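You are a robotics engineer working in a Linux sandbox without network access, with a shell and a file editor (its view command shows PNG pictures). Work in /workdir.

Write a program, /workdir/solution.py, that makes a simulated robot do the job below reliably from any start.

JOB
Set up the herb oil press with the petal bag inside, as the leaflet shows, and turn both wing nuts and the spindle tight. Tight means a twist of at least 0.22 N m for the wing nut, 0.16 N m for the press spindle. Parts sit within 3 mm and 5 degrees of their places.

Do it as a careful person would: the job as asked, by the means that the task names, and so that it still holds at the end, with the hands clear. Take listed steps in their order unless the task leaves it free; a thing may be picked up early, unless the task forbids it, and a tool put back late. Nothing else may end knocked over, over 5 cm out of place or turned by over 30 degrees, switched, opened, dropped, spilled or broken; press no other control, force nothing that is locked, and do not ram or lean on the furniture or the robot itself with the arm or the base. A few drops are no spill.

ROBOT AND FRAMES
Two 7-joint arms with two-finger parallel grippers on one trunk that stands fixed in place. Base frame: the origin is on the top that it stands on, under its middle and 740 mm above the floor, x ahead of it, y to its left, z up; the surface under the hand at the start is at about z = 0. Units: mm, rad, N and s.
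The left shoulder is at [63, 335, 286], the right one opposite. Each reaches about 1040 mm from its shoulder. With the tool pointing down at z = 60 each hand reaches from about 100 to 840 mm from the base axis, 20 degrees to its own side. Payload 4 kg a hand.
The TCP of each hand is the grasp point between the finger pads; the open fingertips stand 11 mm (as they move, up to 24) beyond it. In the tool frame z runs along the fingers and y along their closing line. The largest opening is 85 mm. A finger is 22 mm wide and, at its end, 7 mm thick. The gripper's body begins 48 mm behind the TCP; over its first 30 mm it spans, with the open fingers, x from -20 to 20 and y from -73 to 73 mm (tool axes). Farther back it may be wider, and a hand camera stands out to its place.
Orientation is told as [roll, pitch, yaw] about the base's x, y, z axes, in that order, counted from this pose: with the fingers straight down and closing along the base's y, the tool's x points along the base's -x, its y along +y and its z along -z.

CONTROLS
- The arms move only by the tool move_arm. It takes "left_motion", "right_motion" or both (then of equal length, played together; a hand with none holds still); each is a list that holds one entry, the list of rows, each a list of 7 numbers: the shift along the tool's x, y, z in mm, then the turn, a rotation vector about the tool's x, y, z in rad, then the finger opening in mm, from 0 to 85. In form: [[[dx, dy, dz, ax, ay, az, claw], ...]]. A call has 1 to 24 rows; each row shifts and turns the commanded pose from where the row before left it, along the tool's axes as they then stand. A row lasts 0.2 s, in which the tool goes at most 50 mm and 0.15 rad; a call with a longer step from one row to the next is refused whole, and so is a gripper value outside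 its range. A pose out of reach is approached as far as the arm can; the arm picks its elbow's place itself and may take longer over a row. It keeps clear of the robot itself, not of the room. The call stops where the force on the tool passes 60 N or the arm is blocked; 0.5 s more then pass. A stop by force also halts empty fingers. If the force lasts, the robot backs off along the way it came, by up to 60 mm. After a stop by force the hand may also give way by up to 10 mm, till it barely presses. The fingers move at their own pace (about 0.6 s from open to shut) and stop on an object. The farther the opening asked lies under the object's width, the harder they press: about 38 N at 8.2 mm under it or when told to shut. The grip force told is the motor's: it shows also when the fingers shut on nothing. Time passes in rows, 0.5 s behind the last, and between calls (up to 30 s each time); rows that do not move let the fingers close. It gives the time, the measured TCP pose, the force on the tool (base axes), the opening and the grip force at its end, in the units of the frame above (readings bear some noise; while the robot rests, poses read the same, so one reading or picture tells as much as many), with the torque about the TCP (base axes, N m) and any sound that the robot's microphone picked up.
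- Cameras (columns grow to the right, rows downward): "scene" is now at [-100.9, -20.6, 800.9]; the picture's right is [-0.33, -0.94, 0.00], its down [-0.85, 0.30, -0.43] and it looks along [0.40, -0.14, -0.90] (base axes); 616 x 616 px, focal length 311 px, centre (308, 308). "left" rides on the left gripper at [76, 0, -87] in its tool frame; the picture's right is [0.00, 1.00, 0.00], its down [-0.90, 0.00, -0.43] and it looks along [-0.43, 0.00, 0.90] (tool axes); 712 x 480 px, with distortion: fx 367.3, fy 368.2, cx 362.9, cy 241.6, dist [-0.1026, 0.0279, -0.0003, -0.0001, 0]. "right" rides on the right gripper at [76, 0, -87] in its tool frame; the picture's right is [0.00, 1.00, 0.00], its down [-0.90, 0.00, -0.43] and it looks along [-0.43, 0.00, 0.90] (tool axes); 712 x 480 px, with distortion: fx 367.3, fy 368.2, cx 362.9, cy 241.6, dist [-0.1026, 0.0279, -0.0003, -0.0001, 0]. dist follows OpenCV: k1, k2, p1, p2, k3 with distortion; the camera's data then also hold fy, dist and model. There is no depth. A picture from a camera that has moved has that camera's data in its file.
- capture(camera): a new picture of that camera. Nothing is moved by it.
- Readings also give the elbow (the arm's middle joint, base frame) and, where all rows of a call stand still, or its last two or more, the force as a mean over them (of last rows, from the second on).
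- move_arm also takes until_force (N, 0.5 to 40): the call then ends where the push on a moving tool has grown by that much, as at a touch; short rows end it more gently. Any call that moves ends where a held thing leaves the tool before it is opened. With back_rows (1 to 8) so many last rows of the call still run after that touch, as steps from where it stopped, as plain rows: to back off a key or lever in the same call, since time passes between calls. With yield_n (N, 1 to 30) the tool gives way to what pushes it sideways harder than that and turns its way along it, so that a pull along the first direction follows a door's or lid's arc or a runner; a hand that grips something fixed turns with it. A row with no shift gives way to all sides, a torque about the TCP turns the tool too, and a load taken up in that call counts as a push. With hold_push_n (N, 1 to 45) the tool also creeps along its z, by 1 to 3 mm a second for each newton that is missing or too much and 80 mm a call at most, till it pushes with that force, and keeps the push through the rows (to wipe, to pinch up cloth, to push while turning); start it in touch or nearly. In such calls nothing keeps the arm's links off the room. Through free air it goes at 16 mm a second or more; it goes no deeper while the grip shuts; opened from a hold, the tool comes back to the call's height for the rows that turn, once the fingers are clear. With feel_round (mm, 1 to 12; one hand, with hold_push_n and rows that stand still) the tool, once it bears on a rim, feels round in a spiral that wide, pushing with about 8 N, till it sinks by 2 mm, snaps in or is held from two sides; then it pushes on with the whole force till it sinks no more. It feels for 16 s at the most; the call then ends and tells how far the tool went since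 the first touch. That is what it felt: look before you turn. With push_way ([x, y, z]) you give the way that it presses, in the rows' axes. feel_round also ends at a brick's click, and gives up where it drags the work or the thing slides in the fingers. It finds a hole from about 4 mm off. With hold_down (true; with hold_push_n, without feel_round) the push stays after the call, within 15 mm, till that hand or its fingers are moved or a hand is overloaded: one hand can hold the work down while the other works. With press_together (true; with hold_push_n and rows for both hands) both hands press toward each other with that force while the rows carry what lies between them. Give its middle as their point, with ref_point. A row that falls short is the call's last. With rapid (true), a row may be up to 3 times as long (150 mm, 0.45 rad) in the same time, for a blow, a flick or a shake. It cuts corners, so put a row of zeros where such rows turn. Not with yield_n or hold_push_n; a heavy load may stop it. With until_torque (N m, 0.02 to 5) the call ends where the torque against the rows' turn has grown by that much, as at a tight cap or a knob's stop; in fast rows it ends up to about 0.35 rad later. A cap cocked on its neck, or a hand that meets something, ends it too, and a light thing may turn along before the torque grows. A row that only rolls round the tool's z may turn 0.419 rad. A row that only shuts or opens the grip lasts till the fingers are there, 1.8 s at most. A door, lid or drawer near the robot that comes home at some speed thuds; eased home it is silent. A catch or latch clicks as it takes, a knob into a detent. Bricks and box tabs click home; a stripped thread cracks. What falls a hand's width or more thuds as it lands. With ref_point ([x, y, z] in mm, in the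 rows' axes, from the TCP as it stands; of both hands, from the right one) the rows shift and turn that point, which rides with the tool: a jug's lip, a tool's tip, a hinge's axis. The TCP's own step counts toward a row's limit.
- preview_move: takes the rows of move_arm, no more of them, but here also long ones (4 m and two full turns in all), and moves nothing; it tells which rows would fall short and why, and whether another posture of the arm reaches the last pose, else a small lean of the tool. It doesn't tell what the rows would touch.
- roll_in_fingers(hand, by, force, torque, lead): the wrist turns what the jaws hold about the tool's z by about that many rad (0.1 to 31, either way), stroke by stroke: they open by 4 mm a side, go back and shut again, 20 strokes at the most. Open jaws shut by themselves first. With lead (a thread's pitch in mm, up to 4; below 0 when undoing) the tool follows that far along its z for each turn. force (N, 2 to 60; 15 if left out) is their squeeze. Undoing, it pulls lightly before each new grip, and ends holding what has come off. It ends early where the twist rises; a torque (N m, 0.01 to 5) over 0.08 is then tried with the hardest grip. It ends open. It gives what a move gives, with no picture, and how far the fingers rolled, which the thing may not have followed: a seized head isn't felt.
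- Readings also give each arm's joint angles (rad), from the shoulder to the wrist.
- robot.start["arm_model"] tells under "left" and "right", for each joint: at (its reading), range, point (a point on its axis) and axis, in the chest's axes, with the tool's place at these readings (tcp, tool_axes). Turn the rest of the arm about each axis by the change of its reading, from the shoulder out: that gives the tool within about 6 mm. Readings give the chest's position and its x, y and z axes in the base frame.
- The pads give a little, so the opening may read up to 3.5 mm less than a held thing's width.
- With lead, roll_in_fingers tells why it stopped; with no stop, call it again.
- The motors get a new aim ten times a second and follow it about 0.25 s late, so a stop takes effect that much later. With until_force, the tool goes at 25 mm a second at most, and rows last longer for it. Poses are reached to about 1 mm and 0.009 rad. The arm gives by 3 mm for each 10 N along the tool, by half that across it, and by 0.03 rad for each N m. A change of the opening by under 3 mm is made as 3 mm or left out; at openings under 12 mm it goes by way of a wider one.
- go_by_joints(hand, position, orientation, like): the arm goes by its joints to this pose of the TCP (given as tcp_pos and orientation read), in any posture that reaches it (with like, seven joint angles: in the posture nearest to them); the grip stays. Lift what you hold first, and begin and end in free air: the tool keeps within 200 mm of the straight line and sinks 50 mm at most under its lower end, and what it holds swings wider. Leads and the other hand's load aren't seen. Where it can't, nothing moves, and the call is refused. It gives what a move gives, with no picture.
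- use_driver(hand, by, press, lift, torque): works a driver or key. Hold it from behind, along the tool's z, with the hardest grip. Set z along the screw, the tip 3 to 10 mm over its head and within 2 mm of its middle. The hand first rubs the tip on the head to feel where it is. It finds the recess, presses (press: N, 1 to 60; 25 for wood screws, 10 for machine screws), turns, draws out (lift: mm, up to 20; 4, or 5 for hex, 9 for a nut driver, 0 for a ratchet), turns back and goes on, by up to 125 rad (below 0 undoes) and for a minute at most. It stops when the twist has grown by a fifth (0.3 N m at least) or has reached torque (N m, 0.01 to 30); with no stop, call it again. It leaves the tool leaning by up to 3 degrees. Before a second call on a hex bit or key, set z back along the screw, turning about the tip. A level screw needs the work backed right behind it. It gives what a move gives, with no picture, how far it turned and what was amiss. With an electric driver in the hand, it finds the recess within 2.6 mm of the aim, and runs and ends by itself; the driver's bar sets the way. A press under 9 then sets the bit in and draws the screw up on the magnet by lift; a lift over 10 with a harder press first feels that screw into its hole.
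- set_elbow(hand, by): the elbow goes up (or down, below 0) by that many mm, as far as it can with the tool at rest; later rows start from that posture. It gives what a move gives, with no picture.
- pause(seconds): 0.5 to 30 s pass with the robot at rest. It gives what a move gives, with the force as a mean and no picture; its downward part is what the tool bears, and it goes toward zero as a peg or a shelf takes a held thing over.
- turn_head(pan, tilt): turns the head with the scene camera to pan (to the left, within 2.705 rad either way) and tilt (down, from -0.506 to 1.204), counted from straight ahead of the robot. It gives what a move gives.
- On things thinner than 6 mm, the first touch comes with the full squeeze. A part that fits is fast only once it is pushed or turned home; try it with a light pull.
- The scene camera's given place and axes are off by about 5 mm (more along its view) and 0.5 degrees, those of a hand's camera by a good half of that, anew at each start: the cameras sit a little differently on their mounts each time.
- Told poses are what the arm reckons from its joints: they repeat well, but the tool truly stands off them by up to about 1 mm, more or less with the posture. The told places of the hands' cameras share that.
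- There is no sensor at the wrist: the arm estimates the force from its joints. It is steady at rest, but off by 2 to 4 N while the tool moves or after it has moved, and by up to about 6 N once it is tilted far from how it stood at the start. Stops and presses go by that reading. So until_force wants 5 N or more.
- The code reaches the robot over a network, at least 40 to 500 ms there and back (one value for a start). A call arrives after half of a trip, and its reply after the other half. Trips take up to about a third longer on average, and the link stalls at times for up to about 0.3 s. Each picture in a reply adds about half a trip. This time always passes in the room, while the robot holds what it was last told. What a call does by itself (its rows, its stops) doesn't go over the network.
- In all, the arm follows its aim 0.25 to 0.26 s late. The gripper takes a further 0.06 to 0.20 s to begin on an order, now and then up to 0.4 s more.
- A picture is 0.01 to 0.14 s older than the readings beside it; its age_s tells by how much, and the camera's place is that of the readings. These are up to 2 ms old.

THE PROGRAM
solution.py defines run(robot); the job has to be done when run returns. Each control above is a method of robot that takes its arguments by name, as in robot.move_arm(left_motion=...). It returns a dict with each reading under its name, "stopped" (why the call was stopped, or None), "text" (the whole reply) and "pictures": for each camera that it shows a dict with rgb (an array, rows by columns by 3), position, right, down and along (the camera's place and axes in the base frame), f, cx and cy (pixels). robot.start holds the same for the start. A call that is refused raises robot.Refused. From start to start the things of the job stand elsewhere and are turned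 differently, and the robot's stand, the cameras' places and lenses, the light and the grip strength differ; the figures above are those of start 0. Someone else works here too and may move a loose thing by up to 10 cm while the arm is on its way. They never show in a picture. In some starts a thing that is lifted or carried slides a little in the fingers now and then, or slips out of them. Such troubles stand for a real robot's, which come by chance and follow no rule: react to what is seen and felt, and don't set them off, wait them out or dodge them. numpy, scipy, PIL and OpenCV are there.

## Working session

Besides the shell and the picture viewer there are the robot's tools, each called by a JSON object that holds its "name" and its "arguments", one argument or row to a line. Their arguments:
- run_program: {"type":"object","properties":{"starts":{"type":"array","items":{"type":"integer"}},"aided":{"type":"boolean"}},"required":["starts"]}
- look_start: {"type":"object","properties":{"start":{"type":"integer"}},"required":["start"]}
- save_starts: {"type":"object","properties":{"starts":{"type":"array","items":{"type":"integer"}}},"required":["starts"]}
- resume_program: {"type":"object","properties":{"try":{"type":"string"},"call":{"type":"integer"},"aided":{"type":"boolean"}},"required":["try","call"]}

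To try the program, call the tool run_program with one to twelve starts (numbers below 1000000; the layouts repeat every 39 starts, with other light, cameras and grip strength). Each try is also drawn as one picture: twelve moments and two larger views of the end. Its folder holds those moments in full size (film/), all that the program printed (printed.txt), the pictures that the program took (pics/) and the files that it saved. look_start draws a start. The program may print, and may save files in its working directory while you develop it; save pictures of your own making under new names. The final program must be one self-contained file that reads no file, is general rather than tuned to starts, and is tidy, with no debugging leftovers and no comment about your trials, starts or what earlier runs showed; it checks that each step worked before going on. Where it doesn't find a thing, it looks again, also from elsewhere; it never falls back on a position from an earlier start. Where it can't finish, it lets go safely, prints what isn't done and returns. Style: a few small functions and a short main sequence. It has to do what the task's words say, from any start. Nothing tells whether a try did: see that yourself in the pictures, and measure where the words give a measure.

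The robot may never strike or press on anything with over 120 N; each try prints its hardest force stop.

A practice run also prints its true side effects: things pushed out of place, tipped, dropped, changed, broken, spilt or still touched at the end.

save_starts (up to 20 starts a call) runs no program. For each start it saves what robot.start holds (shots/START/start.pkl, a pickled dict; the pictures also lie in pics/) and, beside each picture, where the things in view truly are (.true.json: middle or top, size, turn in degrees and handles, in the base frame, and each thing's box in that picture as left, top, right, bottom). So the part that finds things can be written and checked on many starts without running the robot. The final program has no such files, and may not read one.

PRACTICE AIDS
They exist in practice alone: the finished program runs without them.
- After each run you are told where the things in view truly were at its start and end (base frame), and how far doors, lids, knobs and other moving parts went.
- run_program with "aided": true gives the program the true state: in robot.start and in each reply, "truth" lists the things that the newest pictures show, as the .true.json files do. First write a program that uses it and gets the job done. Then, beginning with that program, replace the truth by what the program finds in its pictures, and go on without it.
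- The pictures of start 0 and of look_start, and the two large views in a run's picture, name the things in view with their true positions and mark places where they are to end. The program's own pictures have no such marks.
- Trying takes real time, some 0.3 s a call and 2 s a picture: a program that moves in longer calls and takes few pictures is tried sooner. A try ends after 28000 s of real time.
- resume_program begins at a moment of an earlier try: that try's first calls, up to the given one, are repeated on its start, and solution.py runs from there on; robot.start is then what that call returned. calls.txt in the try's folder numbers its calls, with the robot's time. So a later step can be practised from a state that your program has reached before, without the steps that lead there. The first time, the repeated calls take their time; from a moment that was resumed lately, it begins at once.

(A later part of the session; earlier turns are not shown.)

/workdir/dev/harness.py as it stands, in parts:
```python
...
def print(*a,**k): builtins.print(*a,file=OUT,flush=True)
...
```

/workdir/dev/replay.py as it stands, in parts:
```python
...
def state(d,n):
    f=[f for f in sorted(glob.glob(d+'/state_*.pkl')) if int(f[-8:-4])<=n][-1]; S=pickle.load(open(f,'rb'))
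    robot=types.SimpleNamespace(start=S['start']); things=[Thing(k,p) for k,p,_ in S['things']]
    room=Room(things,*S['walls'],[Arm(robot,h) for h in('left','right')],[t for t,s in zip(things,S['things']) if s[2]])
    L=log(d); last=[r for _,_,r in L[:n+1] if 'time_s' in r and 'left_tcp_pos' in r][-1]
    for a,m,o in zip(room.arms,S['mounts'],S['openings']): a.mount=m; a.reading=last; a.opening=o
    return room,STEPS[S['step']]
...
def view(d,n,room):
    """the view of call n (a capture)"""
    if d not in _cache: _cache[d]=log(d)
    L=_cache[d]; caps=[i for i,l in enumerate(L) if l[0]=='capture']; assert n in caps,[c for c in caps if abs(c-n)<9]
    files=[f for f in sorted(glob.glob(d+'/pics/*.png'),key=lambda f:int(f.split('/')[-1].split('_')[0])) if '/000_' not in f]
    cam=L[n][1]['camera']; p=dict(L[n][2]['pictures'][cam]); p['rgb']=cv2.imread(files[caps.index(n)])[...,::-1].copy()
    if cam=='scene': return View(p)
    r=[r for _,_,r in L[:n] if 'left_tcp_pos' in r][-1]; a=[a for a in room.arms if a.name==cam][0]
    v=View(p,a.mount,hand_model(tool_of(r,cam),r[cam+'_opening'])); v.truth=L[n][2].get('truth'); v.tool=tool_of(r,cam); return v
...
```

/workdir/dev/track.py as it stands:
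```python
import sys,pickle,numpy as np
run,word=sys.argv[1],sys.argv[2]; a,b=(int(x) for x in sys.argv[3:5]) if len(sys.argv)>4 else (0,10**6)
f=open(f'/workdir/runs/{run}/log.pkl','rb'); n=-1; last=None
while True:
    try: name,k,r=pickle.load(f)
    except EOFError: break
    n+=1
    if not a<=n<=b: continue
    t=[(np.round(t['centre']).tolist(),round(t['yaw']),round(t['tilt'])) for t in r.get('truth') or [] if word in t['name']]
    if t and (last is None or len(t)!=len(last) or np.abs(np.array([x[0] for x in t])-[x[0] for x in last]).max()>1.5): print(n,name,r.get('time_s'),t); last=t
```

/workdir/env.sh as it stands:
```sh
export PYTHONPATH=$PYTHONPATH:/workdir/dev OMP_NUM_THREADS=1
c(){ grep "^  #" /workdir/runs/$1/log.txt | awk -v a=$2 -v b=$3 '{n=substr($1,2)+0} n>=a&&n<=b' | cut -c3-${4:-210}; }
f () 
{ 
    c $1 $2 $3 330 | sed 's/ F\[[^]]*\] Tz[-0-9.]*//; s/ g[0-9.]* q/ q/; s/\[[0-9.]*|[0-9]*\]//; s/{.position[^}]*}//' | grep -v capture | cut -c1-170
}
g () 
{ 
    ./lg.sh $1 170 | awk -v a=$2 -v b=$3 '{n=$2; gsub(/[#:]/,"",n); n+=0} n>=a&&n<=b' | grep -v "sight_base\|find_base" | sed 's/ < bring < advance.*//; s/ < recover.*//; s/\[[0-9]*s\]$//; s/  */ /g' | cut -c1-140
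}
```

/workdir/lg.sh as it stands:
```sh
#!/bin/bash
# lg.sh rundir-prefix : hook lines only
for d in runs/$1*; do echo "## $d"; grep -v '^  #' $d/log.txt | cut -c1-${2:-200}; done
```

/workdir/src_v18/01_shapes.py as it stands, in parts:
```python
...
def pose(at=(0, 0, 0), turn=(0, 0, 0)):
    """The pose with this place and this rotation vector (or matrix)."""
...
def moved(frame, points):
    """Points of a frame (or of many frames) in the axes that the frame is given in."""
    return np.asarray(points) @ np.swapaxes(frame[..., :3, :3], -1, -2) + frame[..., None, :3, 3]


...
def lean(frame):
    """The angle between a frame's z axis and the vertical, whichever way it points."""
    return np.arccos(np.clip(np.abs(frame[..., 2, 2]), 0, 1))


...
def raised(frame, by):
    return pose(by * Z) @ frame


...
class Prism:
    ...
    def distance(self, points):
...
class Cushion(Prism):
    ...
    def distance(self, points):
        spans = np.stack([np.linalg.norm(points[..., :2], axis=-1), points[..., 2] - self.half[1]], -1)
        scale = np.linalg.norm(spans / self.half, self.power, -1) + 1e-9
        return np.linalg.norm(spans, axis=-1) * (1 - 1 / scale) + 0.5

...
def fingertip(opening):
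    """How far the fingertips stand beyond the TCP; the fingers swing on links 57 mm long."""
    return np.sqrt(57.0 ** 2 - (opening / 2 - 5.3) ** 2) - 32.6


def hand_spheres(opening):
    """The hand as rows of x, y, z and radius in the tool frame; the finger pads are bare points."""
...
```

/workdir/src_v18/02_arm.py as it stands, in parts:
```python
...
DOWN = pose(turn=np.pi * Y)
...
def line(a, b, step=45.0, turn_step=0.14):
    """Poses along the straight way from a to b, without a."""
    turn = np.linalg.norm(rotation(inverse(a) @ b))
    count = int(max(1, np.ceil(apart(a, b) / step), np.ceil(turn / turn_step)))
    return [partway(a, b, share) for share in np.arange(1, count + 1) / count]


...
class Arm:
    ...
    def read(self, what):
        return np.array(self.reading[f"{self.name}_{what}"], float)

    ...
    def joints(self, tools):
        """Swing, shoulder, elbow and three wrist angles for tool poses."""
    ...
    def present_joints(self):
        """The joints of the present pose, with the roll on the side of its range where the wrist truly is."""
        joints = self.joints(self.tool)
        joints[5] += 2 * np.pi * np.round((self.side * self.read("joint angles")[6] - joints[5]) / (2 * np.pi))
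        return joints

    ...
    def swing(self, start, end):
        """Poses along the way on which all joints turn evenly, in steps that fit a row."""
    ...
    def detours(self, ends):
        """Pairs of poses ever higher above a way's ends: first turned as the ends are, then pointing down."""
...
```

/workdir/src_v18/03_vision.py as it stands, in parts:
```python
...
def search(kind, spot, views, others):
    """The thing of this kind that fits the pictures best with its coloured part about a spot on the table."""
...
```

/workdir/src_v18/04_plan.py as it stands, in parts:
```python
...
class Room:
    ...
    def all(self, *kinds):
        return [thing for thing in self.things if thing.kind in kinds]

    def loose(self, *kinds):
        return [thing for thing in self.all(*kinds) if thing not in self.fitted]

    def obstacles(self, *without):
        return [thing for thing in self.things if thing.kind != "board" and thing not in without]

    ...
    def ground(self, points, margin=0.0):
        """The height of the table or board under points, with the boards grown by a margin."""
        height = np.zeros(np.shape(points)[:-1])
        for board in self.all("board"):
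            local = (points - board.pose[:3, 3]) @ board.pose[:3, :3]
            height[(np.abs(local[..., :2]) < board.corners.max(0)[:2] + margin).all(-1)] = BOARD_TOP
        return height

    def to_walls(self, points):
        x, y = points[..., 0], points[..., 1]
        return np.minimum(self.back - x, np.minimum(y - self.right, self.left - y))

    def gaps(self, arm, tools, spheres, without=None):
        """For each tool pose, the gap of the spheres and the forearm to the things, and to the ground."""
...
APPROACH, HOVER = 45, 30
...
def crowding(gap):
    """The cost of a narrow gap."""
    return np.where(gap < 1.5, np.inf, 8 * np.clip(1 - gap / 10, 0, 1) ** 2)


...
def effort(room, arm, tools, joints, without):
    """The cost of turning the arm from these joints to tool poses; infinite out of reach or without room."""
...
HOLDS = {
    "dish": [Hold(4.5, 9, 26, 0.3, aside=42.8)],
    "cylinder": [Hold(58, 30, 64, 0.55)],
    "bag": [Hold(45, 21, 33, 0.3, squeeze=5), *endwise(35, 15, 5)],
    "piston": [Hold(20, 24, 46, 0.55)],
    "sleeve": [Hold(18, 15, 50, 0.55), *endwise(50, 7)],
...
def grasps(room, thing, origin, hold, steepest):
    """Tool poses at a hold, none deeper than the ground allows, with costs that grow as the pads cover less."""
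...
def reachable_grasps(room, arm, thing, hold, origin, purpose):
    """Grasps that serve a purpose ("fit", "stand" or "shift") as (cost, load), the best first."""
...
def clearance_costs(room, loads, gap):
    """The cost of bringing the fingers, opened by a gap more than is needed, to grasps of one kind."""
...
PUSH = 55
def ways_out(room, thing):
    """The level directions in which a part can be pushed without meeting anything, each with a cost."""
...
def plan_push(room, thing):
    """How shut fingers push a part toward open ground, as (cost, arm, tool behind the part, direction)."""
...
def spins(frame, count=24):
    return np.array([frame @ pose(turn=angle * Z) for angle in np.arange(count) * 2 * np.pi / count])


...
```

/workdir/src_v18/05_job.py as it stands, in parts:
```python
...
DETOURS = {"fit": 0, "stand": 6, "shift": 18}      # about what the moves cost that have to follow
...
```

```bash
cd /workdir && . ./env.sh && g 051_start7028 440 745 | cut -c1-150; f 051_start7028 552 560 | cut -c1-200
```

```text
twist_rises #476 True calls 6 T 0.53 
turn_nut #477 calls 35 
confirm #479 [ 239. -218. 136.] err[ 0.7 -0. -0.3] t0/0 local [-0.6 -0.3 0. ] 
carry_out #479 ==== nut done t=956.5 real=1560 
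next_move #479 nut shift 35 right w18/34 tilt 18>18 to [327. 93. 18.] 
inspect #486 nut [ 253. -459. 18.] err[ 0.3 0.7 -0.3] t89/90 moved 0.6 sup 0.82 
next_move #486 nut shift 33 right w18/34 tilt 15>14 to [327. 93. 18.] 
pick #492 op 18.9 [ 253. -459. 63.] err[ 0.1 0.2 -0.4] t89/89 
check_grasp #495 [331. 81. 46.] err[0. 1.2 0. ] t90/90 sup 0.85 SLID [ 0. 0. -0.] [-0. 0. -0.] 
lower #500 calls 5 off [-0.2 -0.1 -0.3] F[-1. 1.1 1. ] [330. 82. 17.] err[-0.2 -0.1 -0.6] t90/90 
next_move #502 nut stand 22 right w41.5/57.5 tilt 46>45 to [330. 82. 9.] 
TROUBLE #506: the nut is not where it was @ inspect
look_again #556 nut[ 416 -308 9] spi[ 424 -296 22] 
next_move #556 spindle shift 42 left w19/35 tilt 15>24 to [303. 229. 14.] 
TROUBLE #558: the left arm has no clear way @ travel < go < close_views < inspect
look_again #584 nut[ 416 -308 9] spi[ 424 -296 22] 
next_move #584 spindle shift 46 left w45/53 tilt 30>17 to [303. 229. 14.] 
TROUBLE #586: the left arm has no clear way @ travel < go < close_views < inspect
look_again #615 nut[ 416 -308 9] spi[ 424 -296 22] 
next_move #615 spindle shift 47 left w19/35 tilt 8>20 to [183. 85. 14.] 
TROUBLE #617: the left arm has no clear way @ travel < go < close_views < inspect
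look_again #643 nut[ 416 -308 9] spi[ 424 -296 22] 
next_move #643 spindle shift 51 left w19/35 tilt 8>20 to [183. 85. 14.] 
TROUBLE #645: the left arm has no clear way @ travel < go < close_views < inspect
look_again #675 nut[ 416 -308 9] spi[ 424 -296 22] 
next_move #675 spindle shift 54 right w45/53 tilt 44>24 to [177. 93. 14.] 
inspect #680 spindle [ 423. -297. 25.] err[ 1.2 -1.2 -0.5] t94/94 moved 3.0 sup 0.73 
pick #689 op 44.3 [ 423. -297. 69.] err[ 0.7 -1.1 0.3] t94/94 
check_grasp #691 [211. 113. 57.] err[-1.2 -0. -0.3] t71/71 sup 0.86 SLID [0. 0. 0.] [-0. -0. -0.] 
lower #697 calls 6 off [ 1. 0.3 -4.1] F[1.7 0.8 0.7] [211. 112. 23.] err[-0. -0.6 -2.4] t72/75 
next_move #699 none 
inspect #707 nut [ 418. -307. 10.] err[ 0.5 -0.6 -1. ] t149/143 moved 2.2 sup 0.74 
plan_push #707 nut 21 ('left', array([ 411.6, -335.9, 39.5]), np.float64(20.0), array([0., 1., 0.])) 
TROUBLE #709: the left arm has no clear way @ travel < go < push_clear
look_again #735 nut[ 418 -307 10] spi[211 112 23] 
next_move #735 none 
inspect #740 nut [ 418. -306. 11.] err[ 0.9 -0.3 -0.3] t142/143 moved 0.9 sup 0.74 
plan_push #740 nut 21 ('left', array([ 412. , -335.4, 39.5]), np.float64(20.0), array([0., 1., 0.])) 
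TROUBLE #742: the left arm has no clear way @ travel < go < push_clear
#553 t1103.6 r 16  p[379.6,-449.3,313.6] o[0.004,0.0,2.803] op85.0/85.3 q[-0.1,0.1,0.3,1.8,-0.0,1.3,0.0]   
#555 t1108.0 r 16  p[311.6,-370.5,312.6] o[0.005,-0.006,-1.386] op85.0/85.3 q[0.0,-0.1,0.2,2.0,0.0,1.3,1.9]   
#557 t1138.6 r 14  p[458.9,-334.6,449.3] o[-0.001,-0.005,3.138] op85.0/85.3 q[0.1,0.2,0.2,1.2,-0.0,1.8,0.1]   
#558 t1140.9 l 1  p[463.2,334.0,449.2] o[-0.002,-0.002,-3.136] op85.0/85.3 q[0.4,0.2,0.5,1.2,-0.1,1.8,0.1]   
#559 t1143.3 l 1  p[463.3,334.1,449.3] o[-0.002,0.0,-3.138] op85.0/85.3 q[0.4,0.2,0.5,1.2,-0.1,1.8,0.1]   
#560 t1144.3 l 1  p[463.3,334.1,449.3] o[-0.002,0.0,-3.138] op85.0/85.3 q[0.4,0.2,0.5,1.2,-0.1,1.8,0.1]   
```

View /workdir/runs/051_start7028/film.png

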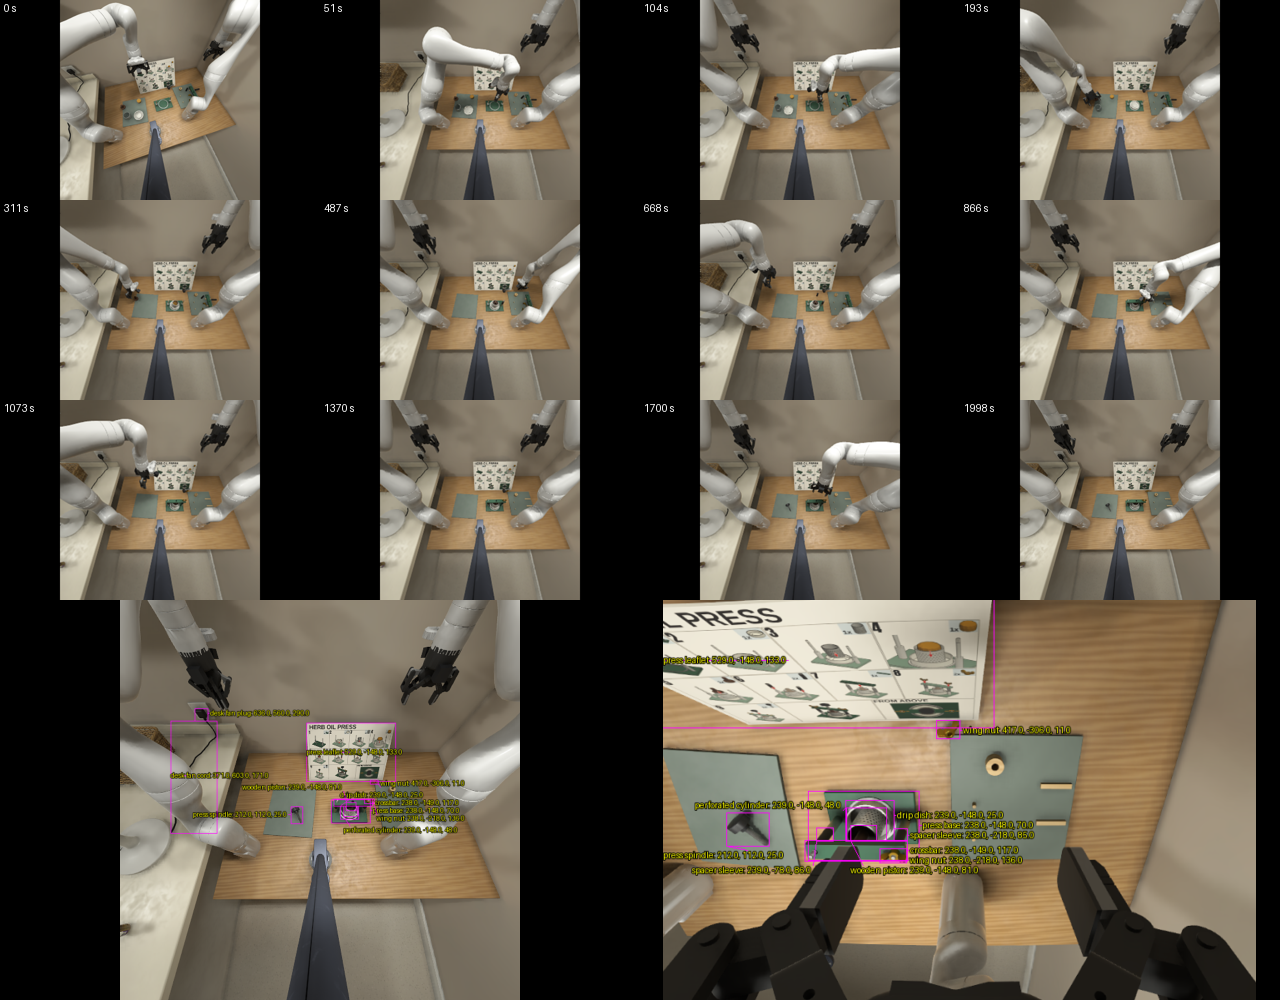

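```bash
cd /workdir && . ./env.sh && python dev/track.py 051_start7028 "wing nut" | awk '$1>=480 || $1==0' | cut -c1-150 | head -30; f 051_start7028 495 512 | cut -c1-200
```

```text
0 start 0.0 [([253.0, -460.0, 18.0], -111, 90)]
484 capture None [([253.0, -460.0, 18.0], -111, 90)]
492 move_arm 995.1 [([253.0, -459.0, 63.0], -112, 89)]
493 move_arm 1000.1 [([436.0, -201.0, 295.0], -34, 90)]
494 move_arm 1003.5 [([331.0, 81.0, 47.0], 15, 90)]
496 move_arm 1005.8 [([330.0, 83.0, 46.0], 14, 90)]
497 move_arm 1008.0 [([330.0, 82.0, 22.0], 15, 90)]
500 move_arm 1011.5 [([330.0, 82.0, 18.0], 14, 90)]
501 move_arm 1012.7 [([331.0, 77.0, 18.0], 15, 90)]
502 move_arm 1014.2 [([342.0, 80.0, 62.0], 14, 90)]
503 move_arm 1018.8 [([332.0, 44.0, 60.0], 22, 90)]
505 move_arm 1023.7 [([355.0, 111.0, 59.0], 157, 90)]
510 move_arm 1029.4 [([355.0, 111.0, 105.0], 157, 89)]
512 move_arm 1036.7 [([277.0, -138.0, 244.0], 14, 89)]
513 move_arm 1038.6 [([226.0, -181.0, 255.0], -23, 89)]
514 capture None [([238.0, -218.0, 136.0], -95, 0), ([226.0, -181.0, 255.0], -23, 89)]
515 move_arm 1043.4 [([238.0, -218.0, 136.0], -95, 0), ([271.0, -133.0, 255.0], 114, 89)]
517 move_arm 1048.0 [([238.0, -218.0, 136.0], -95, 0), ([457.0, -371.0, 445.0], 0, 88)]
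531 move_arm 1068.3 [([238.0, -218.0, 136.0], -95, 0), ([417.0, -306.0, 11.0], 118, 143)]
582 capture None [([417.0, -306.0, 11.0], 118, 143)]
592 capture None [([238.0, -218.0, 136.0], -95, 0), ([417.0, -306.0, 11.0], 118, 143)]
613 capture None [([417.0, -306.0, 11.0], 118, 143)]
623 capture None [([238.0, -218.0, 136.0], -95, 0), ([417.0, -306.0, 11.0], 118, 143)]
641 capture None [([417.0, -306.0, 11.0], 118, 143)]
651 capture None [([238.0, -218.0, 136.0], -95, 0), ([417.0, -306.0, 11.0], 118, 143)]
670 capture None [([417.0, -306.0, 11.0], 118, 143)]
715 capture None [([238.0, -218.0, 136.0], -95, 0), ([417.0, -306.0, 11.0], 118, 143)]
733 capture None [([417.0, -306.0, 11.0], 118, 143)]
748 capture None [([238.0, -218.0, 136.0], -95, 0), ([417.0, -306.0, 11.0], 118, 143)]
766 capture None [([417.0, -306.0, 11.0], 118, 143)]
#496 t1005.8 r 1  p[333.7,86.2,64.8] o[0.003,-0.249,-2.885] op8.0/18.5 q[0.8,0.9,-0.2,1.4,-0.0,1.1,-0.7]   
#497 t1008.0 r 7 {'until_force': 6} p[334.1,85.6,40.3] o[-0.002,-0.248,-2.876] op8.0/18.5 q[0.8,0.9,-0.2,1.4,-0.0,1.0,-0.6]   
#498 t1008.9 r 1  p[333.8,84.4,40.5] o[-0.002,-0.248,-2.876] op8.0/18.5 q[0.8,0.9,-0.2,1.4,-0.0,1.0,-0.6]   
#499 t1009.9 r 1  p[334.0,85.8,40.5] o[-0.002,-0.248,-2.876] op8.0/18.5 q[0.8,0.9,-0.2,1.4,-0.0,1.0,-0.6]   
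#500 t1011.5 r 7 {'until_force': 6} p[333.9,85.2,36.0] o[-0.002,-0.248,-2.885] op8.0/18.5 q[0.8,0.9,-0.2,1.4,-0.0,1.0,-0.7] stopped in row 4 (right hand): the force on th
#501 t1012.7 r 1  p[333.8,85.1,35.8] o[-0.002,-0.248,-2.885] op28.0/27.9 q[0.8,0.9,-0.2,1.4,-0.0,1.0,-0.7]   
#502 t1014.2 r 3  p[344.8,88.5,79.8] o[0.005,-0.246,-2.887] op28.0/27.9 q[0.8,0.9,-0.2,1.4,-0.0,1.1,-0.7]   
#503 t1018.8 r 3  p[318.3,77.5,65.2] o[-0.003,0.0,-2.747] op85.0/85.3 q[0.9,0.7,-0.1,1.7,0.1,0.7,-0.7]   
#505 t1023.7 r 18  p[341.6,77.5,64.9] o[0.0,-0.002,-0.389] op85.0/85.3 q[0.5,0.9,-0.7,1.6,0.7,0.9,1.2]   
#507 t1025.9 l 1  p[463.2,333.0,450.2] o[0.002,0.003,-3.14] op85.0/85.3 q[0.3,0.2,0.4,1.2,-0.1,1.8,0.1]   
#508 t1026.9 l 1  p[463.2,333.0,450.2] o[0.002,0.003,-3.14] op85.0/85.3 q[0.3,0.2,0.4,1.2,-0.1,1.8,0.1]   
#509 t1027.9 r 1  p[341.4,77.6,64.9] o[0.0,-0.002,-0.393] op85.0/85.3 q[0.5,0.9,-0.7,1.6,0.7,0.9,1.2]   
#510 t1029.4 r 4  p[341.2,77.6,110.2] o[0.0,-0.003,-0.393] op85.0/85.3 q[0.5,0.8,-0.8,1.6,0.6,1.0,1.3]   
#511 t1031.7 r set_elbow {'by': 142.77} p[340.8,77.9,109.9] o[0.0,-0.002,-0.393] op/85.3 q[0.9,0.7,-0.1,1.6,0.1,0.9,1.7]   
#512 t1036.7 r 21  p[268.3,-103.1,249.8] o[-0.005,0.002,-2.889] op85.0/85.3 q[1.1,0.1,0.3,2.0,-0.0,1.1,-0.5]   
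```

```bash
cd /workdir && . ./env.sh && cat > /tmp/w.py <<'E'
from replay import *
np.set_printoptions(precision=1,suppress=True,linewidth=200)
d='runs/051_start7028'
room,step=state(d,740)
th=room.loose('nut')[0]
print('walls',room.back,room.right,room.left, 'thing',th.middle, np.degrees(lean(th.pose)),np.degrees(np.arccos(th.pose[2,2]))); print(th.pose[:3,:3].round(2))
for t in room.all('leaflet','board','holder'):
    c=moved(t.pose,t.corners); print(t.kind,c.min(0),c.max(0))
lf=room.all('leaflet')[0]
for p in lf.prisms: print(moved(lf.pose,p.corners).round()[:8].tolist())
for purpose in DETOURS:
    for arm,hold in product(room.arms,HOLDS['nut']):
        for frame in [th.pose]:
            steepest = {"fit": hold.steepest + 0.01, "stand": 1.2 * hold.frame[2, 2], "shift": np.pi}[purpose]
            g=len(grasps(room,th,frame,hold,steepest)[0]) if steepest>0.005 else -1
            r=reachable_grasps(room,arm,th,hold,frame,purpose)
            n=0
            if r: n=np.isfinite(np.min([clearance_costs(room,[l for _,l in r],gap) for gap in (16,8)],0)).sum()
            print(purpose,arm.name,hold.width,g,len(r),n)
print([(w.round(1).tolist(),round(c)) for w,c in ways_out(room,th)])
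E
python /tmp/w.py | head -60; sed -n '/^def hand_spheres/,/^def /p' src/01_shapes.py; grep -n '"nut"' -A4 src/01_shapes.py | head -12; grep -n '"leaflet"\|"idle arm"\|"column"' -A1 src/01_shapes.py
```

```text
walls 638.0 -738.0 440.0 thing [ 417.5 -306.6   10. ] 30.626914235856038 149.37308576414398
[[-0.5  0.8  0.5]
 [ 0.9  0.4  0.2]
 [-0.   0.5 -0.9]]
board [101.3  20.3   0. ] [390.4 282.    9. ]
board [ 138.8 -547.3    0. ] [ 408.8 -307.3    9. ]
leaflet [ 432.1 -358.6   -0. ] [629.4  63.4 265. ]
holder [ 342.8 -403.3    9. ] [ 374.8 -371.3   37. ]
[[432.0, 61.0, -0.0], [625.0, 63.0, -0.0], [529.0, 62.0, 265.0], [436.0, -359.0, 0.0], [629.0, -357.0, 0.0], [533.0, -358.0, 265.0]]
fit left 18 126 0 0
fit left 41.5 -1 0 0
fit left 18 -1 0 0
fit left 18 -1 0 0
fit right 18 126 0 0
fit right 41.5 -1 0 0
fit right 18 -1 0 0
fit right 18 -1 0 0
stand left 18 270 0 0
stand left 41.5 360 0 0
stand left 18 -1 0 0
stand left 18 -1 0 0
stand right 18 270 0 0
stand right 41.5 360 0 0
stand right 18 -1 0 0
stand right 18 -1 0 0
shift left 18 350 0 0
shift left 41.5 588 0 0
shift left 18 204 0 0
shift left 18 136 0 0
shift right 18 350 10 0
shift right 41.5 588 0 0
shift right 18 204 0 0
shift right 18 136 0 0
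[([0.0, 1.0, 0.0], 12), ([-0.4, 0.9, 0.0], 7), ([-0.7, 0.7, 0.0], 2), ([-0.0, -1.0, 0.0], 9)]
def hand_spheres(opening):
    """The hand as rows of x, y, z and radius in the tool frame; the finger pads are bare points."""
    tip, y = fingertip(opening), opening / 2
    finger = [(x, y + out, tip - back, 0) for x in np.linspace(-11, 11, 7) for out in (0, 6.5)
              for back in (0, 4, 8, 13, 19, 25, 31, 37) if abs(x) == 11 or back == 0 or out == 0 and x == 0]
    finger += [(x, y + 9, tip - back, 3.5) for x in (-4, 4) for back in (10, 16, 22, 28, 34, 40)]
    finger += [(x, y + out, tip - back, 7) for x in (-9, 0, 9) for out, back in ((7, 45), (16, 49), (25, 52))]
    knuckle = np.array([56 + 0.08 * opening, -62 - 0.27 * opening])
    finger += [(x, *(share * knuckle + (1 - share) * np.array([y + 25, tip - 52])), 9)
               for x in (-7, 7) for share in (0.33, 0.67, 1)]
    body = [(x, side, -64, 16) for x in (-6, 6) for side in (-18, 0, 18)] + [(0, side, -85, 22) for side in (-22, 22)]
    body += [(0, 0, z, 44) for z in range(-120, -330, -35)]
    body += [(-42, side, z, 16) for side in (-8, 8) for z in (-93, -109)]
    body += [(79, 0, -98, 22), (52, 0, -113, 12)] + [(60, side, -152, 24) for side in (-28, 0, 28)]
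    return np.array(finger + [(x, -side, z, r) for x, side, z, r in finger] + body)
211:    "nut": [rod(8.7, 0, 11.6, bore=3.9, colour="yellow"), *(upright(WING, 4.6, yaw, "yellow") for yaw in (0, np.pi))],
212-    "spindle": [rod(5.4, 0, 56), rod(10, 56, 65.5, colour="dark"), rod(21.9, 65.5, 81, colour="dark")],
213-    "board": [block(270, 240, 0, BOARD_TOP, colour="board")],
214-    "holder": [rod(16, 0, HOLDER_TOP, bore=6.8)],
215-    "pegs": [*(rod(3.5, BOARD_TOP, 23, x, 75) for x in (-75, 0)),
217:    "column": [rod(55, 0, 330)],
218:    "idle arm": [rod(120, 150, 770, 20), block(400, 110, 640, 830, 200), rod(85, 430, 830, 410)],
219:    "leaflet": [upright([(-96.5, 0), (96.5, 0), (0, 265)], 420)],
220-}
```

```bash
cd /workdir && . ./env.sh && cat > /tmp/w.py <<'E'
from replay import *
np.set_printoptions(precision=1,suppress=True,linewidth=200)
d='runs/051_start7028'
room,step=state(d,742)
th=room.loose('nut')[0]
skin, spheres = moved(th.pose, th.skin()), hand_spheres(0)
for (way, cost), arm in product(ways_out(room, th), room.arms):
        behind = th.middle + way * (((skin - th.middle) @ way).min() - 17)
        tools = np.array([frame @ pose(turn=tilt * Y) @ DOWN @ pose(-fingertip(0) * Z) for tilt in (0, -0.35, 0.35)
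                          for frame in spins(pose((*behind[:2], 0), np.arctan2(way[1], way[0]) * Z), 8)])
        tools[:, 2, 3] += max(skin[:, 2].min(), room.ground(behind[None], 15)[0]) + 4 + 11 * np.sin(lean(tools))
        down = np.array([raised(tools, by) for by in (0, 10, 25, APPROACH)])
        along = np.array([pose(by * way) @ tools for by in np.linspace(0, PUSH, 5)])
        own = (th.distance(moved(down, spheres[:, :3]), 50.0) - spheres[:, 3]).min((0, 2))
        clear, above = np.min(room.gaps(arm, np.concatenate([down, along]), spheres, th), 1)
        e=effort(room, arm, tools, arm.present_joints(), th)
        costs = cost + crowding(clear) + crowding(2 * own) + crowding(4 * above)+e
        i=costs.argmin(); print(way,arm.name,round(cost),'best',costs[i].round(),'clear',clear[i].round(),own[i].round(),above[i].round(),e[i].round(),'| max clear',clear.max().round(),'finite e',np.isfinite(e).sum(), 'own',own.max().round(),'above',above.max().round())
_,arm,tool,way=plan_push(room,th); arm.opening=0
goal=raised(tool,APPROACH); ends=np.array([arm.tool,goal]); print(arm.name,room.gaps(arm,ends,spheres),arm.joints(goal))
for start,end in arm.detours(ends):
    first = arm.joints(start); first[5] += 2 * np.pi * np.round((arm.present_joints()[5] - first[5]) / (2 * np.pi))
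    up = [] if np.allclose(start, ends[0]) else [*line(ends[0], start), start]
    down = [] if np.allclose(end, goal) else [end, *line(end, goal)]
    tools = up + arm.swing(first, arm.joints(end)) + down
    fine = np.array([step for a, b in zip([arm.tool] + tools, tools) for step in line(a, b, 9, 0.05)])
    a,b=room.gaps(arm,fine,spheres); i=np.minimum(a,b).argmin()
    pts=moved(fine[i],spheres[:,:3]); who=min(room.obstacles()+[room.arms[1].idle],key=lambda t:(t.distance(pts,100.)-spheres[:,3]).min())
    print(start[2,3].round(),end[2,3].round(),a.min().round(),b.min().round(),fine[i][:3,3],who.kind,room.to_walls(pts).min().round(),i,len(fine))
E
python /tmp/w.py | awk '!s[$0]++' | head -50
```

```text
[0. 1. 0.] left 12 best 21.0 clear 13.0 6.0 4.0 9.0 | max clear 14.0 finite e 6 own 6.0 above 10.0
[0. 1. 0.] right 12 best 14.0 clear 13.0 6.0 4.0 2.0 | max clear 14.0 finite e 10 own 6.0 above 10.0
[-0.4  0.9  0. ] left 7 best inf clear -25.0 6.0 -5.0 inf | max clear -3.0 finite e 3 own 6.0 above 1.0
[-0.4  0.9  0. ] right 7 best inf clear -25.0 6.0 -5.0 inf | max clear -3.0 finite e 4 own 6.0 above 1.0
[-0.7  0.7  0. ] left 2 best inf clear -29.0 6.0 -5.0 inf | max clear -12.0 finite e 2 own 6.0 above 1.0
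[-0.7  0.7  0. ] right 2 best inf clear -29.0 6.0 -5.0 inf | max clear -12.0 finite e 2 own 6.0 above 1.0
[-0. -1.  0.] left 9 best inf clear -14.0 6.0 -5.0 9.0 | max clear 11.0 finite e 9 own 6.0 above 1.0
[-0. -1.  0.] right 9 best inf clear -14.0 6.0 -5.0 2.0 | max clear 11.0 finite e 10 own 6.0 above 1.0
left (array([25., 25.]), array([425.4,  49. ])) [-1.1  1.   0.9  0.2  0.9 -0.4]
450.0 140.0 -25.0 49.0 [581.   87.4 340.9] base -3.0 34 104
450.0 170.0 -22.0 49.0 [578.9  72.  346.3] base 0.0 34 101
450.0 200.0 -19.0 49.0 [576.   71.9 358.3] base 3.0 34 106
450.0 230.0 -30.0 49.0 [ 496.7 -226.   274.5] idle arm 105.0 72 111
450.0 260.0 -49.0 49.0 [ 481.8 -248.3  292.2] idle arm 121.0 77 112
450.0 290.0 -69.0 49.0 [ 467.4 -269.9  312.1] idle arm 137.0 74 111
470.0 290.0 -71.0 49.0 [ 467.3 -269.8  313.9] idle arm 137.0 78 115
500.0 290.0 -72.0 49.0 [ 464.7 -273.6  315. ] idle arm 140.0 86 123
450.0 84.0 -41.0 49.0 [ 515.4 -216.3  163.8] leaflet 85.0 76 97
470.0 84.0 -41.0 49.0 [ 513.3 -222.1  164. ] leaflet 88.0 82 106
500.0 84.0 -40.0 49.0 [597.3  64.3 338.2] base -18.0 46 107
```

```bash
cd /workdir && . ./env.sh && grep -n "^WING" -A1 src/01_shapes.py; cat dev/pics.sh | head -5; python - <<'E'
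from replay import *
d='runs/051_start7028'; room,_=state(d,502)
ims=[view(d,n,room) for n in (495,504,506,514)]
import cv2
L=log(d); caps=[i for i,l in enumerate(L) if l[0]=='capture']
files=[f for f in sorted(glob.glob(d+'/pics/*.png'),key=lambda f:int(f.split('/')[-1].split('_')[0])) if '/000_' not in f]
im=[cv2.imread(files[caps.index(n)])[200:480,100:650] for n in (495,504,506,514)]
cv2.imwrite('v/a.png',np.vstack([np.hstack(im[:2]),np.hstack(im[2:])]))
E
for r in 046 047 049 051; do ./lg.sh $r 130 2>/dev/null | grep -B1 "^pick" | grep -c "nut shift.*w18/"; done
```

```text
198:WING = [(7, 1.3), (20.6, 9.2), (20.6, 20.6), (17.8, 22.4), (13.6, 22.4), (7, 11.2)]
199-SHAPES = {
#!/bin/bash
# pics.sh RUN cols scale call... : montage of the pictures of these capture calls -> v/a.png
d=runs/$1; c=$2; s=$3; shift 3; fs=""
for n in "$@"; do k=$(awk -v n=$n '$4=="capture"{i++} $1==n{print i}' $d/calls.txt); fs="$fs $d/pics/$(ls $d/pics | grep png | grep -v '^000_' | sort -n | sed -n ${k}p)"; done
python dev/mont.py v/a.png $c $s $fs
2
10
11
5
```

View /workdir/v/a.png

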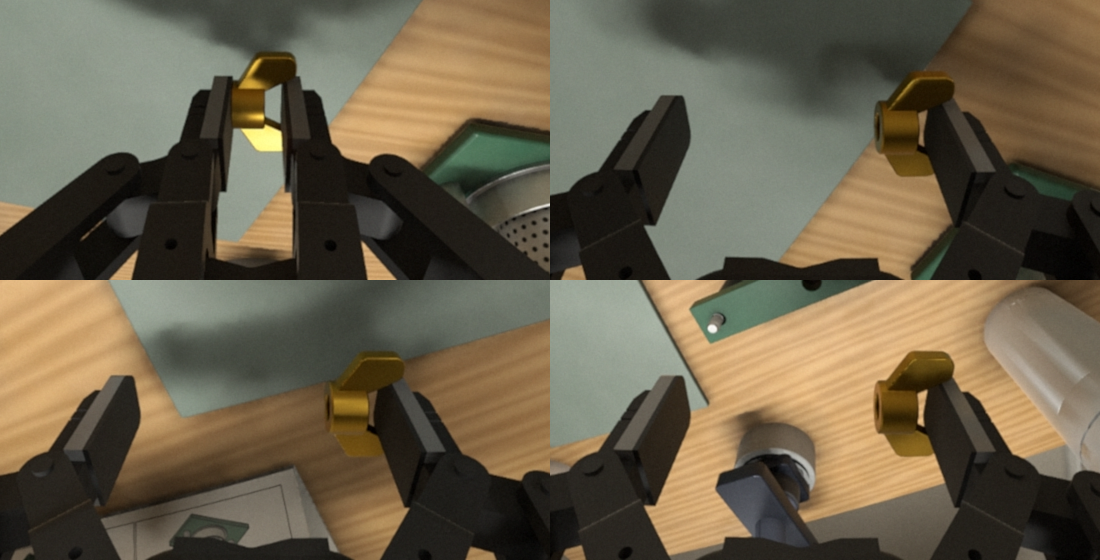

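```bash
cd /workdir && . ./env.sh && g 051_start7023 500 905 | cut -c1-150 | head -60; python dev/track.py 051_start7023 "press spindle" | cut -c1-100 | head -30
```

```text
inspect #501 holder [ 358.3 -287.5 22.6] t0 moved 1.4 sup 0.79 
inspect #506 spindle [ 419. -330. 21.] err[ 2. -0.6 -0.1] t66/67 moved 2.4 sup 0.70 
next_move #506 spindle stand 13 right w45/61 tilt 38>30 to [ 358. -288. 9.] 
pick #514 op 46.0 [ 418. -329. 65.] err[ 0.3 -1.1 -1.4] t67/67 
check_grasp #516 [ 359. -287. 107.] err[ 0.5 -0.2 -1.7] t0/1 sup 0.70 SLID [ 0. 0. -0.] [ 0. -0. 0.] 
lower #521 calls 5 off [-0. -0.7 0.3] F[-0.8 3.7 2.8] [ 358. -289. 49.] err[ 0.4 -0.5 -1.5] t0/1 
next_move #523 spindle fit 2 right w45/61 tilt 0>0 to [239. -48. 120.] 
inspect #529 spindle [ 358. -287. 49.] err[ 1.4 0.9 -2.2] t0/0 moved 1.6 sup 0.81 
next_move #529 spindle fit 2 right w45/61 tilt 0>0 to [239. -48. 120.] 
pick #535 op 45.6 [ 358. -288. 93.] err[ 0.4 0.4 -1.8] t0/0 
check_grasp #538 [238. -48. 196.] err[-2.7 0.2 -2.4] t0/3 sup 0.64 SLID [ 0. 0. -0.] [ 0. -0. -0.] 
lower #544 calls 6 off [-0.2 0.3 2.5] F[0.3 1.2 1.6] [239. -47. 163.] err[-2.2 -0.2 -2.5] t0/3 
inspect #552 spindle [246. -48. 43.] err[ 6.3 -29.7 -101.7] t0/59 moved 117.9 sup 0.56 
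confirm #552 [246. -48. 43.] err[ 6.3 -29.7 -101.7] t0/59 local [ 0.1 7. -117.9] 
next_move #552 spindle stand 22 right w45/61 tilt 38>38 to [ 358. -288. 9.] 
inspect #558 holder [ 358.6 -287.8 22.8] t0 moved 0.4 sup 0.87 
inspect #562 spindle [229. -38. 32.] err[ -11.2 -19.8 -113.4] t67/59 moved 23.3 sup 0.64 
next_move #562 none 
next_move #562 none 
inspect #566 spindle [235. -47. 28.] err[ -4.9 -28.7 -116.6] t65/59 moved 11.4 sup 0.52 
plan_push #566 spindle inf None 
TROUBLE #566: the spindle cannot be grasped @ push_clear
found_in_press #579 False [235. -47. 28.] err[ -4.9 -28.7 -116.6] t65/59 
TROUBLE #737: no spindle is to be seen @ look_again
look_again #798 spi[226 -81 22] 
next_move #798 spindle stand 26 left w45/61 tilt 37>38 to [ 360. -287. 9.] 
inspect #806 holder [ 357.6 -288. 22.5] t0 moved 2.7 sup 0.85 
inspect #810 spindle [242. -63. 27.] err[ 2.4 -45. -118.1] t54/59 moved 24.7 sup 0.53 
next_move #810 none 
next_move #810 none 
inspect #820 spindle [236. -65. 47.] err[-185.2 -143. 30.9] t178/75 moved 21.2 sup 0.56 
plan_push #820 spindle inf None 
TROUBLE #820: the spindle cannot be grasped @ push_clear
look_again #864 spi[422 80 17] 
next_move #864 spindle shift 31 left w12/20 tilt 17>17 to [293. 234. 14.] 
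inspect #876 spindle [422. 79. 15.] err[ 1.1 1. -0.9] t75/75 moved 2.4 sup 0.68 
next_move #876 spindle stand 28 right w12/28 tilt 18>68 to [ 360. -287. 9.] 
TROUBLE #887: the fingers did not get the spindle @ pick < make_move
0 start 0.0 [([420.0, -327.0, 21.0], -52, 67)]
206 move_arm 367.7 [([417.0, -329.0, 21.0], -83, 67)]
514 move_arm 952.0 [([418.0, -328.0, 66.0], -82, 67)]
515 move_arm 956.8 [([358.0, -287.0, 109.0], 86, 1)]
518 move_arm 959.6 [([357.0, -287.0, 82.0], 86, 1)]
519 move_arm 960.4 [([359.0, -287.0, 82.0], 86, 0)]
520 move_arm 961.2 [([357.0, -287.0, 83.0], 86, 0)]
521 move_arm 964.5 [([358.0, -288.0, 51.0], 86, 1)]
535 move_arm 985.7 [([358.0, -288.0, 95.0], 86, 0)]
536 move_arm 990.1 [([258.0, -61.0, 193.0], -179, 3)]
537 move_arm 991.0 [([241.0, -48.0, 198.0], -172, 3)]
540 move_arm 994.3 [([241.0, -48.0, 173.0], -172, 3)]
544 move_arm 998.1 [([241.0, -47.0, 166.0], -172, 3)]
545 move_arm 1000.9 [([241.0, -50.0, 166.0], 113, 3)]
546 move_arm 1002.3 [([240.0, -18.0, 145.0], 143, 59)]
816 capture None [([240.0, -18.0, 147.0], 114, 61)]
818 move_arm 1583.6 [([421.0, 78.0, 16.0], -106, 75)]
956 move_arm 1915.6 [([423.0, 77.0, 16.0], -114, 75)]
957 move_arm 1917.0 [([423.0, 77.0, 61.0], -114, 75)]
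958 move_arm 1921.1 [([358.0, -288.0, 111.0], -111, 2)]
961 move_arm 1924.1 [([358.0, -288.0, 85.0], -111, 1)]
963 move_arm 1928.3 [([358.0, -288.0, 51.0], -111, 1)]
980 move_arm 1954.8 [([359.0, -289.0, 97.0], -111, 1)]
981 move_arm 1958.4 [([309.0, -121.0, 171.0], -12, 1)]
982 move_arm 1960.4 [([240.0, -48.0, 197.0], 42, 1)]
985 move_arm 1963.6 [([238.0, -48.0, 172.0], 42, 1)]
987 move_arm 1966.1 [([239.0, -48.0, 163.0], 42, 0)]
997 roll_in_fingers 2030.7 [([239.0, -48.0, 154.0], -28, 0)]
998 roll_in_fingers 2096.4 [([239.0, -48.0, 147.0], 47, 0)]
```

```bash
cd /workdir && . ./env.sh && cat > dev/spin.py <<'E'
import re,glob,numpy as np
num=r'\[\s*(-?[\d.]+)\s+(-?[\d.]+)\s+(-?[\d.]+)\s*\]'
for d in sorted(glob.glob('runs/0[45][0-9]_start*')):
    if int(d[5:8])<44: continue
    try: L=open(d+'/log.txt').read().split('\n')
    except: continue
    on=False;out=[]
    for i,l in enumerate(L):
        if l.startswith('next_move'): on='spindle fit' in l
        if on and l.startswith('lower'):
            off=np.array(re.search('off '+num,l).groups(),float); m=re.search(num+' err'+num,l)
            if m:
                v=np.array(m.groups(),float); out.append(f"c{l.split()[3]} off{off[2]:.1f} true{v[2]-v[5]:.0f} ez{v[5]:.1f}")
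        if on and l.startswith('TROUBLE') and 'does not go in' in l: out.append('NOGO')
    if out: print(d[5:8],d[-4:],' ; '.join(out))
E
python dev/spin.py | paste - - - | column -t -s$'\t' | cut -c1-200; g 051_start7021 690 760 | cut -c1-150 | head -24;  grep -n '"crossbar"' -A3 src/01_shapes.py | head -6
```

```text
check_grasp #696 [240. 1. 174.] err[ 4. 1. -0.1] t0/5 sup 0.66 SLID [-0. 0. -0.] [-0. -0. 0.] 
check_grasp #702 [237. 4. 174.] err[ 4. 0.5 -0.6] t0/5 sup 0.68 SLID [-0. -0. -0.] [0. 0. 0.] 
check_grasp #708 [238. 1. 174.] err[4.2 1.5 0.4] t0/6 sup 0.75 SLID [0. 0. 0.] [ 0. -0. -0.] 
check_grasp #715 [241. 2. 174.] err[ 4.2 1.5 -0.1] t0/6 sup 0.77 SLID [-0. 0. 0.] [ 0. -0. -0.] 
check_grasp #721 [240. 5. 174.] err[ 3.5 1.6 -0.5] t0/6 sup 0.70 SLID [-0. -0. 0.] [ 0. -0. 0.] 
check_grasp #727 [235. 3. 175.] err[ 3.9 1.8 -0.5] t0/6 sup 0.70 SLID [0. 0. 0.] [-0. -0. 0.] 
check_grasp #733 [236. 1. 174.] err[ 4. 1.7 -0.8] t0/6 sup 0.69 SLID [ 0. -0. 0.] [-0. 0. -0.] 
check_grasp #739 [241. 4. 174.] err[3.9 1.7 0.1] t0/7 sup 0.75 SLID [-0. 0. 0.] [ 0. 0. -0.] 
check_grasp #745 [235. 2. 174.] err[4.8 1.9 0.2] t0/8 sup 0.73 SLID [-0. 0. -0.] [ 0. 0. -0.] 
check_grasp #751 [239. -0. 174.] err[ 4.8 1.5 -0.2] t0/8 sup 0.71 SLID [-0. -0. 0.] [-0. 0. -0.] 
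check_grasp #757 [238. 5. 174.] err[ 4.6 2.2 -0.7] t0/8 sup 0.69 SLID [ 0. -0. 0.] [ 0. -0. -0.] 
TROUBLE #757: the spindle does not go in @ lower < put_in < make_move
209:    "crossbar": [block(171.9, 29.8, 0, 13.9, colour="green"), rod(6.4, 0, 13.9),
210-                 *(rod(4.6, 0, 13.9, x) for x in (-POST_X, POST_X))],
211-    "nut": [rod(8.7, 0, 11.6, bore=3.9, colour="yellow"), *(upright(WING, 4.6, yaw, "yellow") for yaw in (0, np.pi))],
212-    "spindle": [rod(5.4, 0, 56), rod(10, 56, 65.5, colour="dark"), rod(21.9, 65.5, 81, colour="dark")],bash: column: command not found
```

```bash
cd /workdir && . ./env.sh && python dev/spin.py | paste - - - | cut -c1-220; g 051_start7021 640 692 | cut -c1-150 | head -14; g 051_start7021 757 930 | cut -c1-150 | grep -v check_grasp | head -20
```

```text
044 3013 c4 off-0.6 true164 ez-1.5	044 3014 c5 off0.3 true164 ez-1.5	044 3015 c4 off-0.4 true163 ez-2.0
044 3016 c4 off1.9 true165 ez-1.9	044 3017 c5 off-1.4 true163 ez-3.2	044 3018 c4 off-0.7 true163 ez-2.2
044 3019 c4 off-0.8 true163 ez-2.7	044 3020 c5 off-0.3 true163 ez-2.3	044 3021 c4 off-0.0 true163 ez-2.3
044 3022 c5 off0.4 true163 ez-1.8	044 3023 c4 off0.5 true163 ez-1.3	044 3024 c4 off-0.3 true163 ez-1.8
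046 4005 c4 off-0.3 true163 ez-2.3	047 4995 c4 off0.2 true163 ez-2.1	047 4998 c4 off1.8 true165 ez-2.6
047 5006 c4 off0.1 true163 ez-1.7	047 5013 c4 off0.7 true164 ez-1.9	047 5019 c6 off-0.4 true163 ez-1.8
047 5026 c31 off1.9 true165 ez-1.7	047 5027 c4 off-0.4 true163 ez-2.3	047 5028 c4 off0.1 true163 ez-2.0
047 5029 c4 off0.2 true163 ez-1.7	047 5030 c5 off-0.1 true163 ez-2.3	047 5058 c4 off-1.3 true163 ez-3.3
049 5005 c5 off-0.8 true163 ez-2.4	049 5026 c4 off-1.0 true164 ez-2.5	049 7001 c5 off-0.5 true163 ez-2.4
049 7002 c5 off-0.0 true163 ez-1.7	049 7003 c4 off0.2 true164 ez-1.5	049 7004 c4 off-0.8 true163 ez-2.0
049 7005 c6 off-0.3 true163 ez-1.8	049 7006 c5 off0.2 true163 ez-2.0	049 7007 c4 off-0.2 true163 ez-1.8
049 7008 c4 off-0.5 true163 ez-1.9	049 7009 c4 off-1.7 true164 ez-2.5	049 7010 c11 off1.6 true163 ez-0.4
051 7020 c5 off-0.0 true163 ez-2.2	051 7021 NOGO ; c4 off2.4 true42 ez0.9 ; c5 off-0.3 true163 ez-1.9	051 7022 c4 off0.2 true163 ez-1.7
051 7023 c6 off2.5 true166 ez-2.5 ; c4 off-0.5 true163 ez-2.2	051 7024 c4 off-0.1 true163 ez-2.0	051 7025 c4 off-0.1 true163 ez-1.9
051 7026 c6 off1.4 true162 ez-0.5	051 7027 c4 off0.5 true164 ez-1.5	051 7029 c4 off-0.2 true163 ez-2.1
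051 7030 c4 off-0.3 true163 ez-2.0	051 7031 c5 off-0.5 true163 ez-2.3	
lower #640 calls 4 off [0.1 0.6 0.4] F[-1.3 0.2 3.6] [ 358. -237. 50.] err[ 0. 0.4 -1. ] t0/1 
next_move #642 spindle fit 2 right w45/61 tilt 0>0 to [238. 2. 121.] 
inspect #649 spindle [ 358. -237. 49.] err[-0.1 1. -1.7] t0/0 moved 0.7 sup 0.80 
next_move #649 spindle fit 2 right w45/61 tilt 0>0 to [238. 2. 121.] 
pick #655 op 45.2 [ 358. -237. 94.] err[-0.4 1.1 -2.1] t0/0 
check_grasp #658 [239. 2. 192.] err[3.2 1.3 0.3] t0/4 sup 0.73 SLID [-2. 0. -3.1] [ 0. -0. 0.] 
check_grasp #664 [238. 3. 174.] err[3. 0.5 0. ] t0/4 sup 0.73 SLID [-0. 0. 0.] [-0. 0. -0.] 
check_grasp #670 [238. 2. 174.] err[2.8 1.3 0.3] t0/4 sup 0.75 SLID [0. 0. 0.] [ 0. -0. 0.] 
check_grasp #676 [239. 3. 174.] err[3. 0.9 0.4] t1/4 sup 0.78 SLID [ 0. 0. -0.] [ 0. 0. -0.] 
check_grasp #682 [236. 2. 174.] err[ 3.5 0.8 -0.7] t0/4 sup 0.73 SLID [0. 0. 0.] [ 0. 0. -0.] 
check_grasp #688 [238. 5. 174.] err[3.1 0.9 0.1] t0/5 sup 0.72 SLID [0. 0. 0.] [-0. -0. 0.] 
TROUBLE #757: the spindle does not go in @ lower < put_in < make_move
lower #842 calls 4 off [-0.5 0.4 2.4] F[-1.8 0.9 2.9] [ 479. -338. 43.] err[ 1.4 -0.6 0.9] t0/1 
put_aside #844 
look_again #884 spi[ 479 -338 43] 
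next_move #884 spindle fit 4 right w45/61 tilt 0>0 to [237. 3. 121.] 
inspect #890 spindle [ 477. -336. 41.] err[ 0.4 0.8 -1.4] t0/0 moved 3.4 sup 0.78 
next_move #890 spindle fit 3 right w45/61 tilt 0>0 to [237. 3. 121.] 
pick #896 op 45.2 [ 477. -335. 86.] err[ 0.1 0.9 -1.2] t0/1 
lower #904 calls 5 off [ 0.1 -1.5 -0.3] F[ 0.4 -1.6 6. ] [238. 1. 161.] err[-0.9 -0.8 -1.9] t0/0 
confirm #908 [239. 2. 161.] err[ 0.3 -0.1 -0.7] t0/0 local [0.9 1.4 0. ] 
turn_spindle #916 calls 2 
confirm #918 [239. 3. 145.] err[ 0. 0.9 -1.7] t0/0 local [-0. 1.1 0. ] 
carry_out #918 ==== spindle done t=1956.1 real=2617 
```

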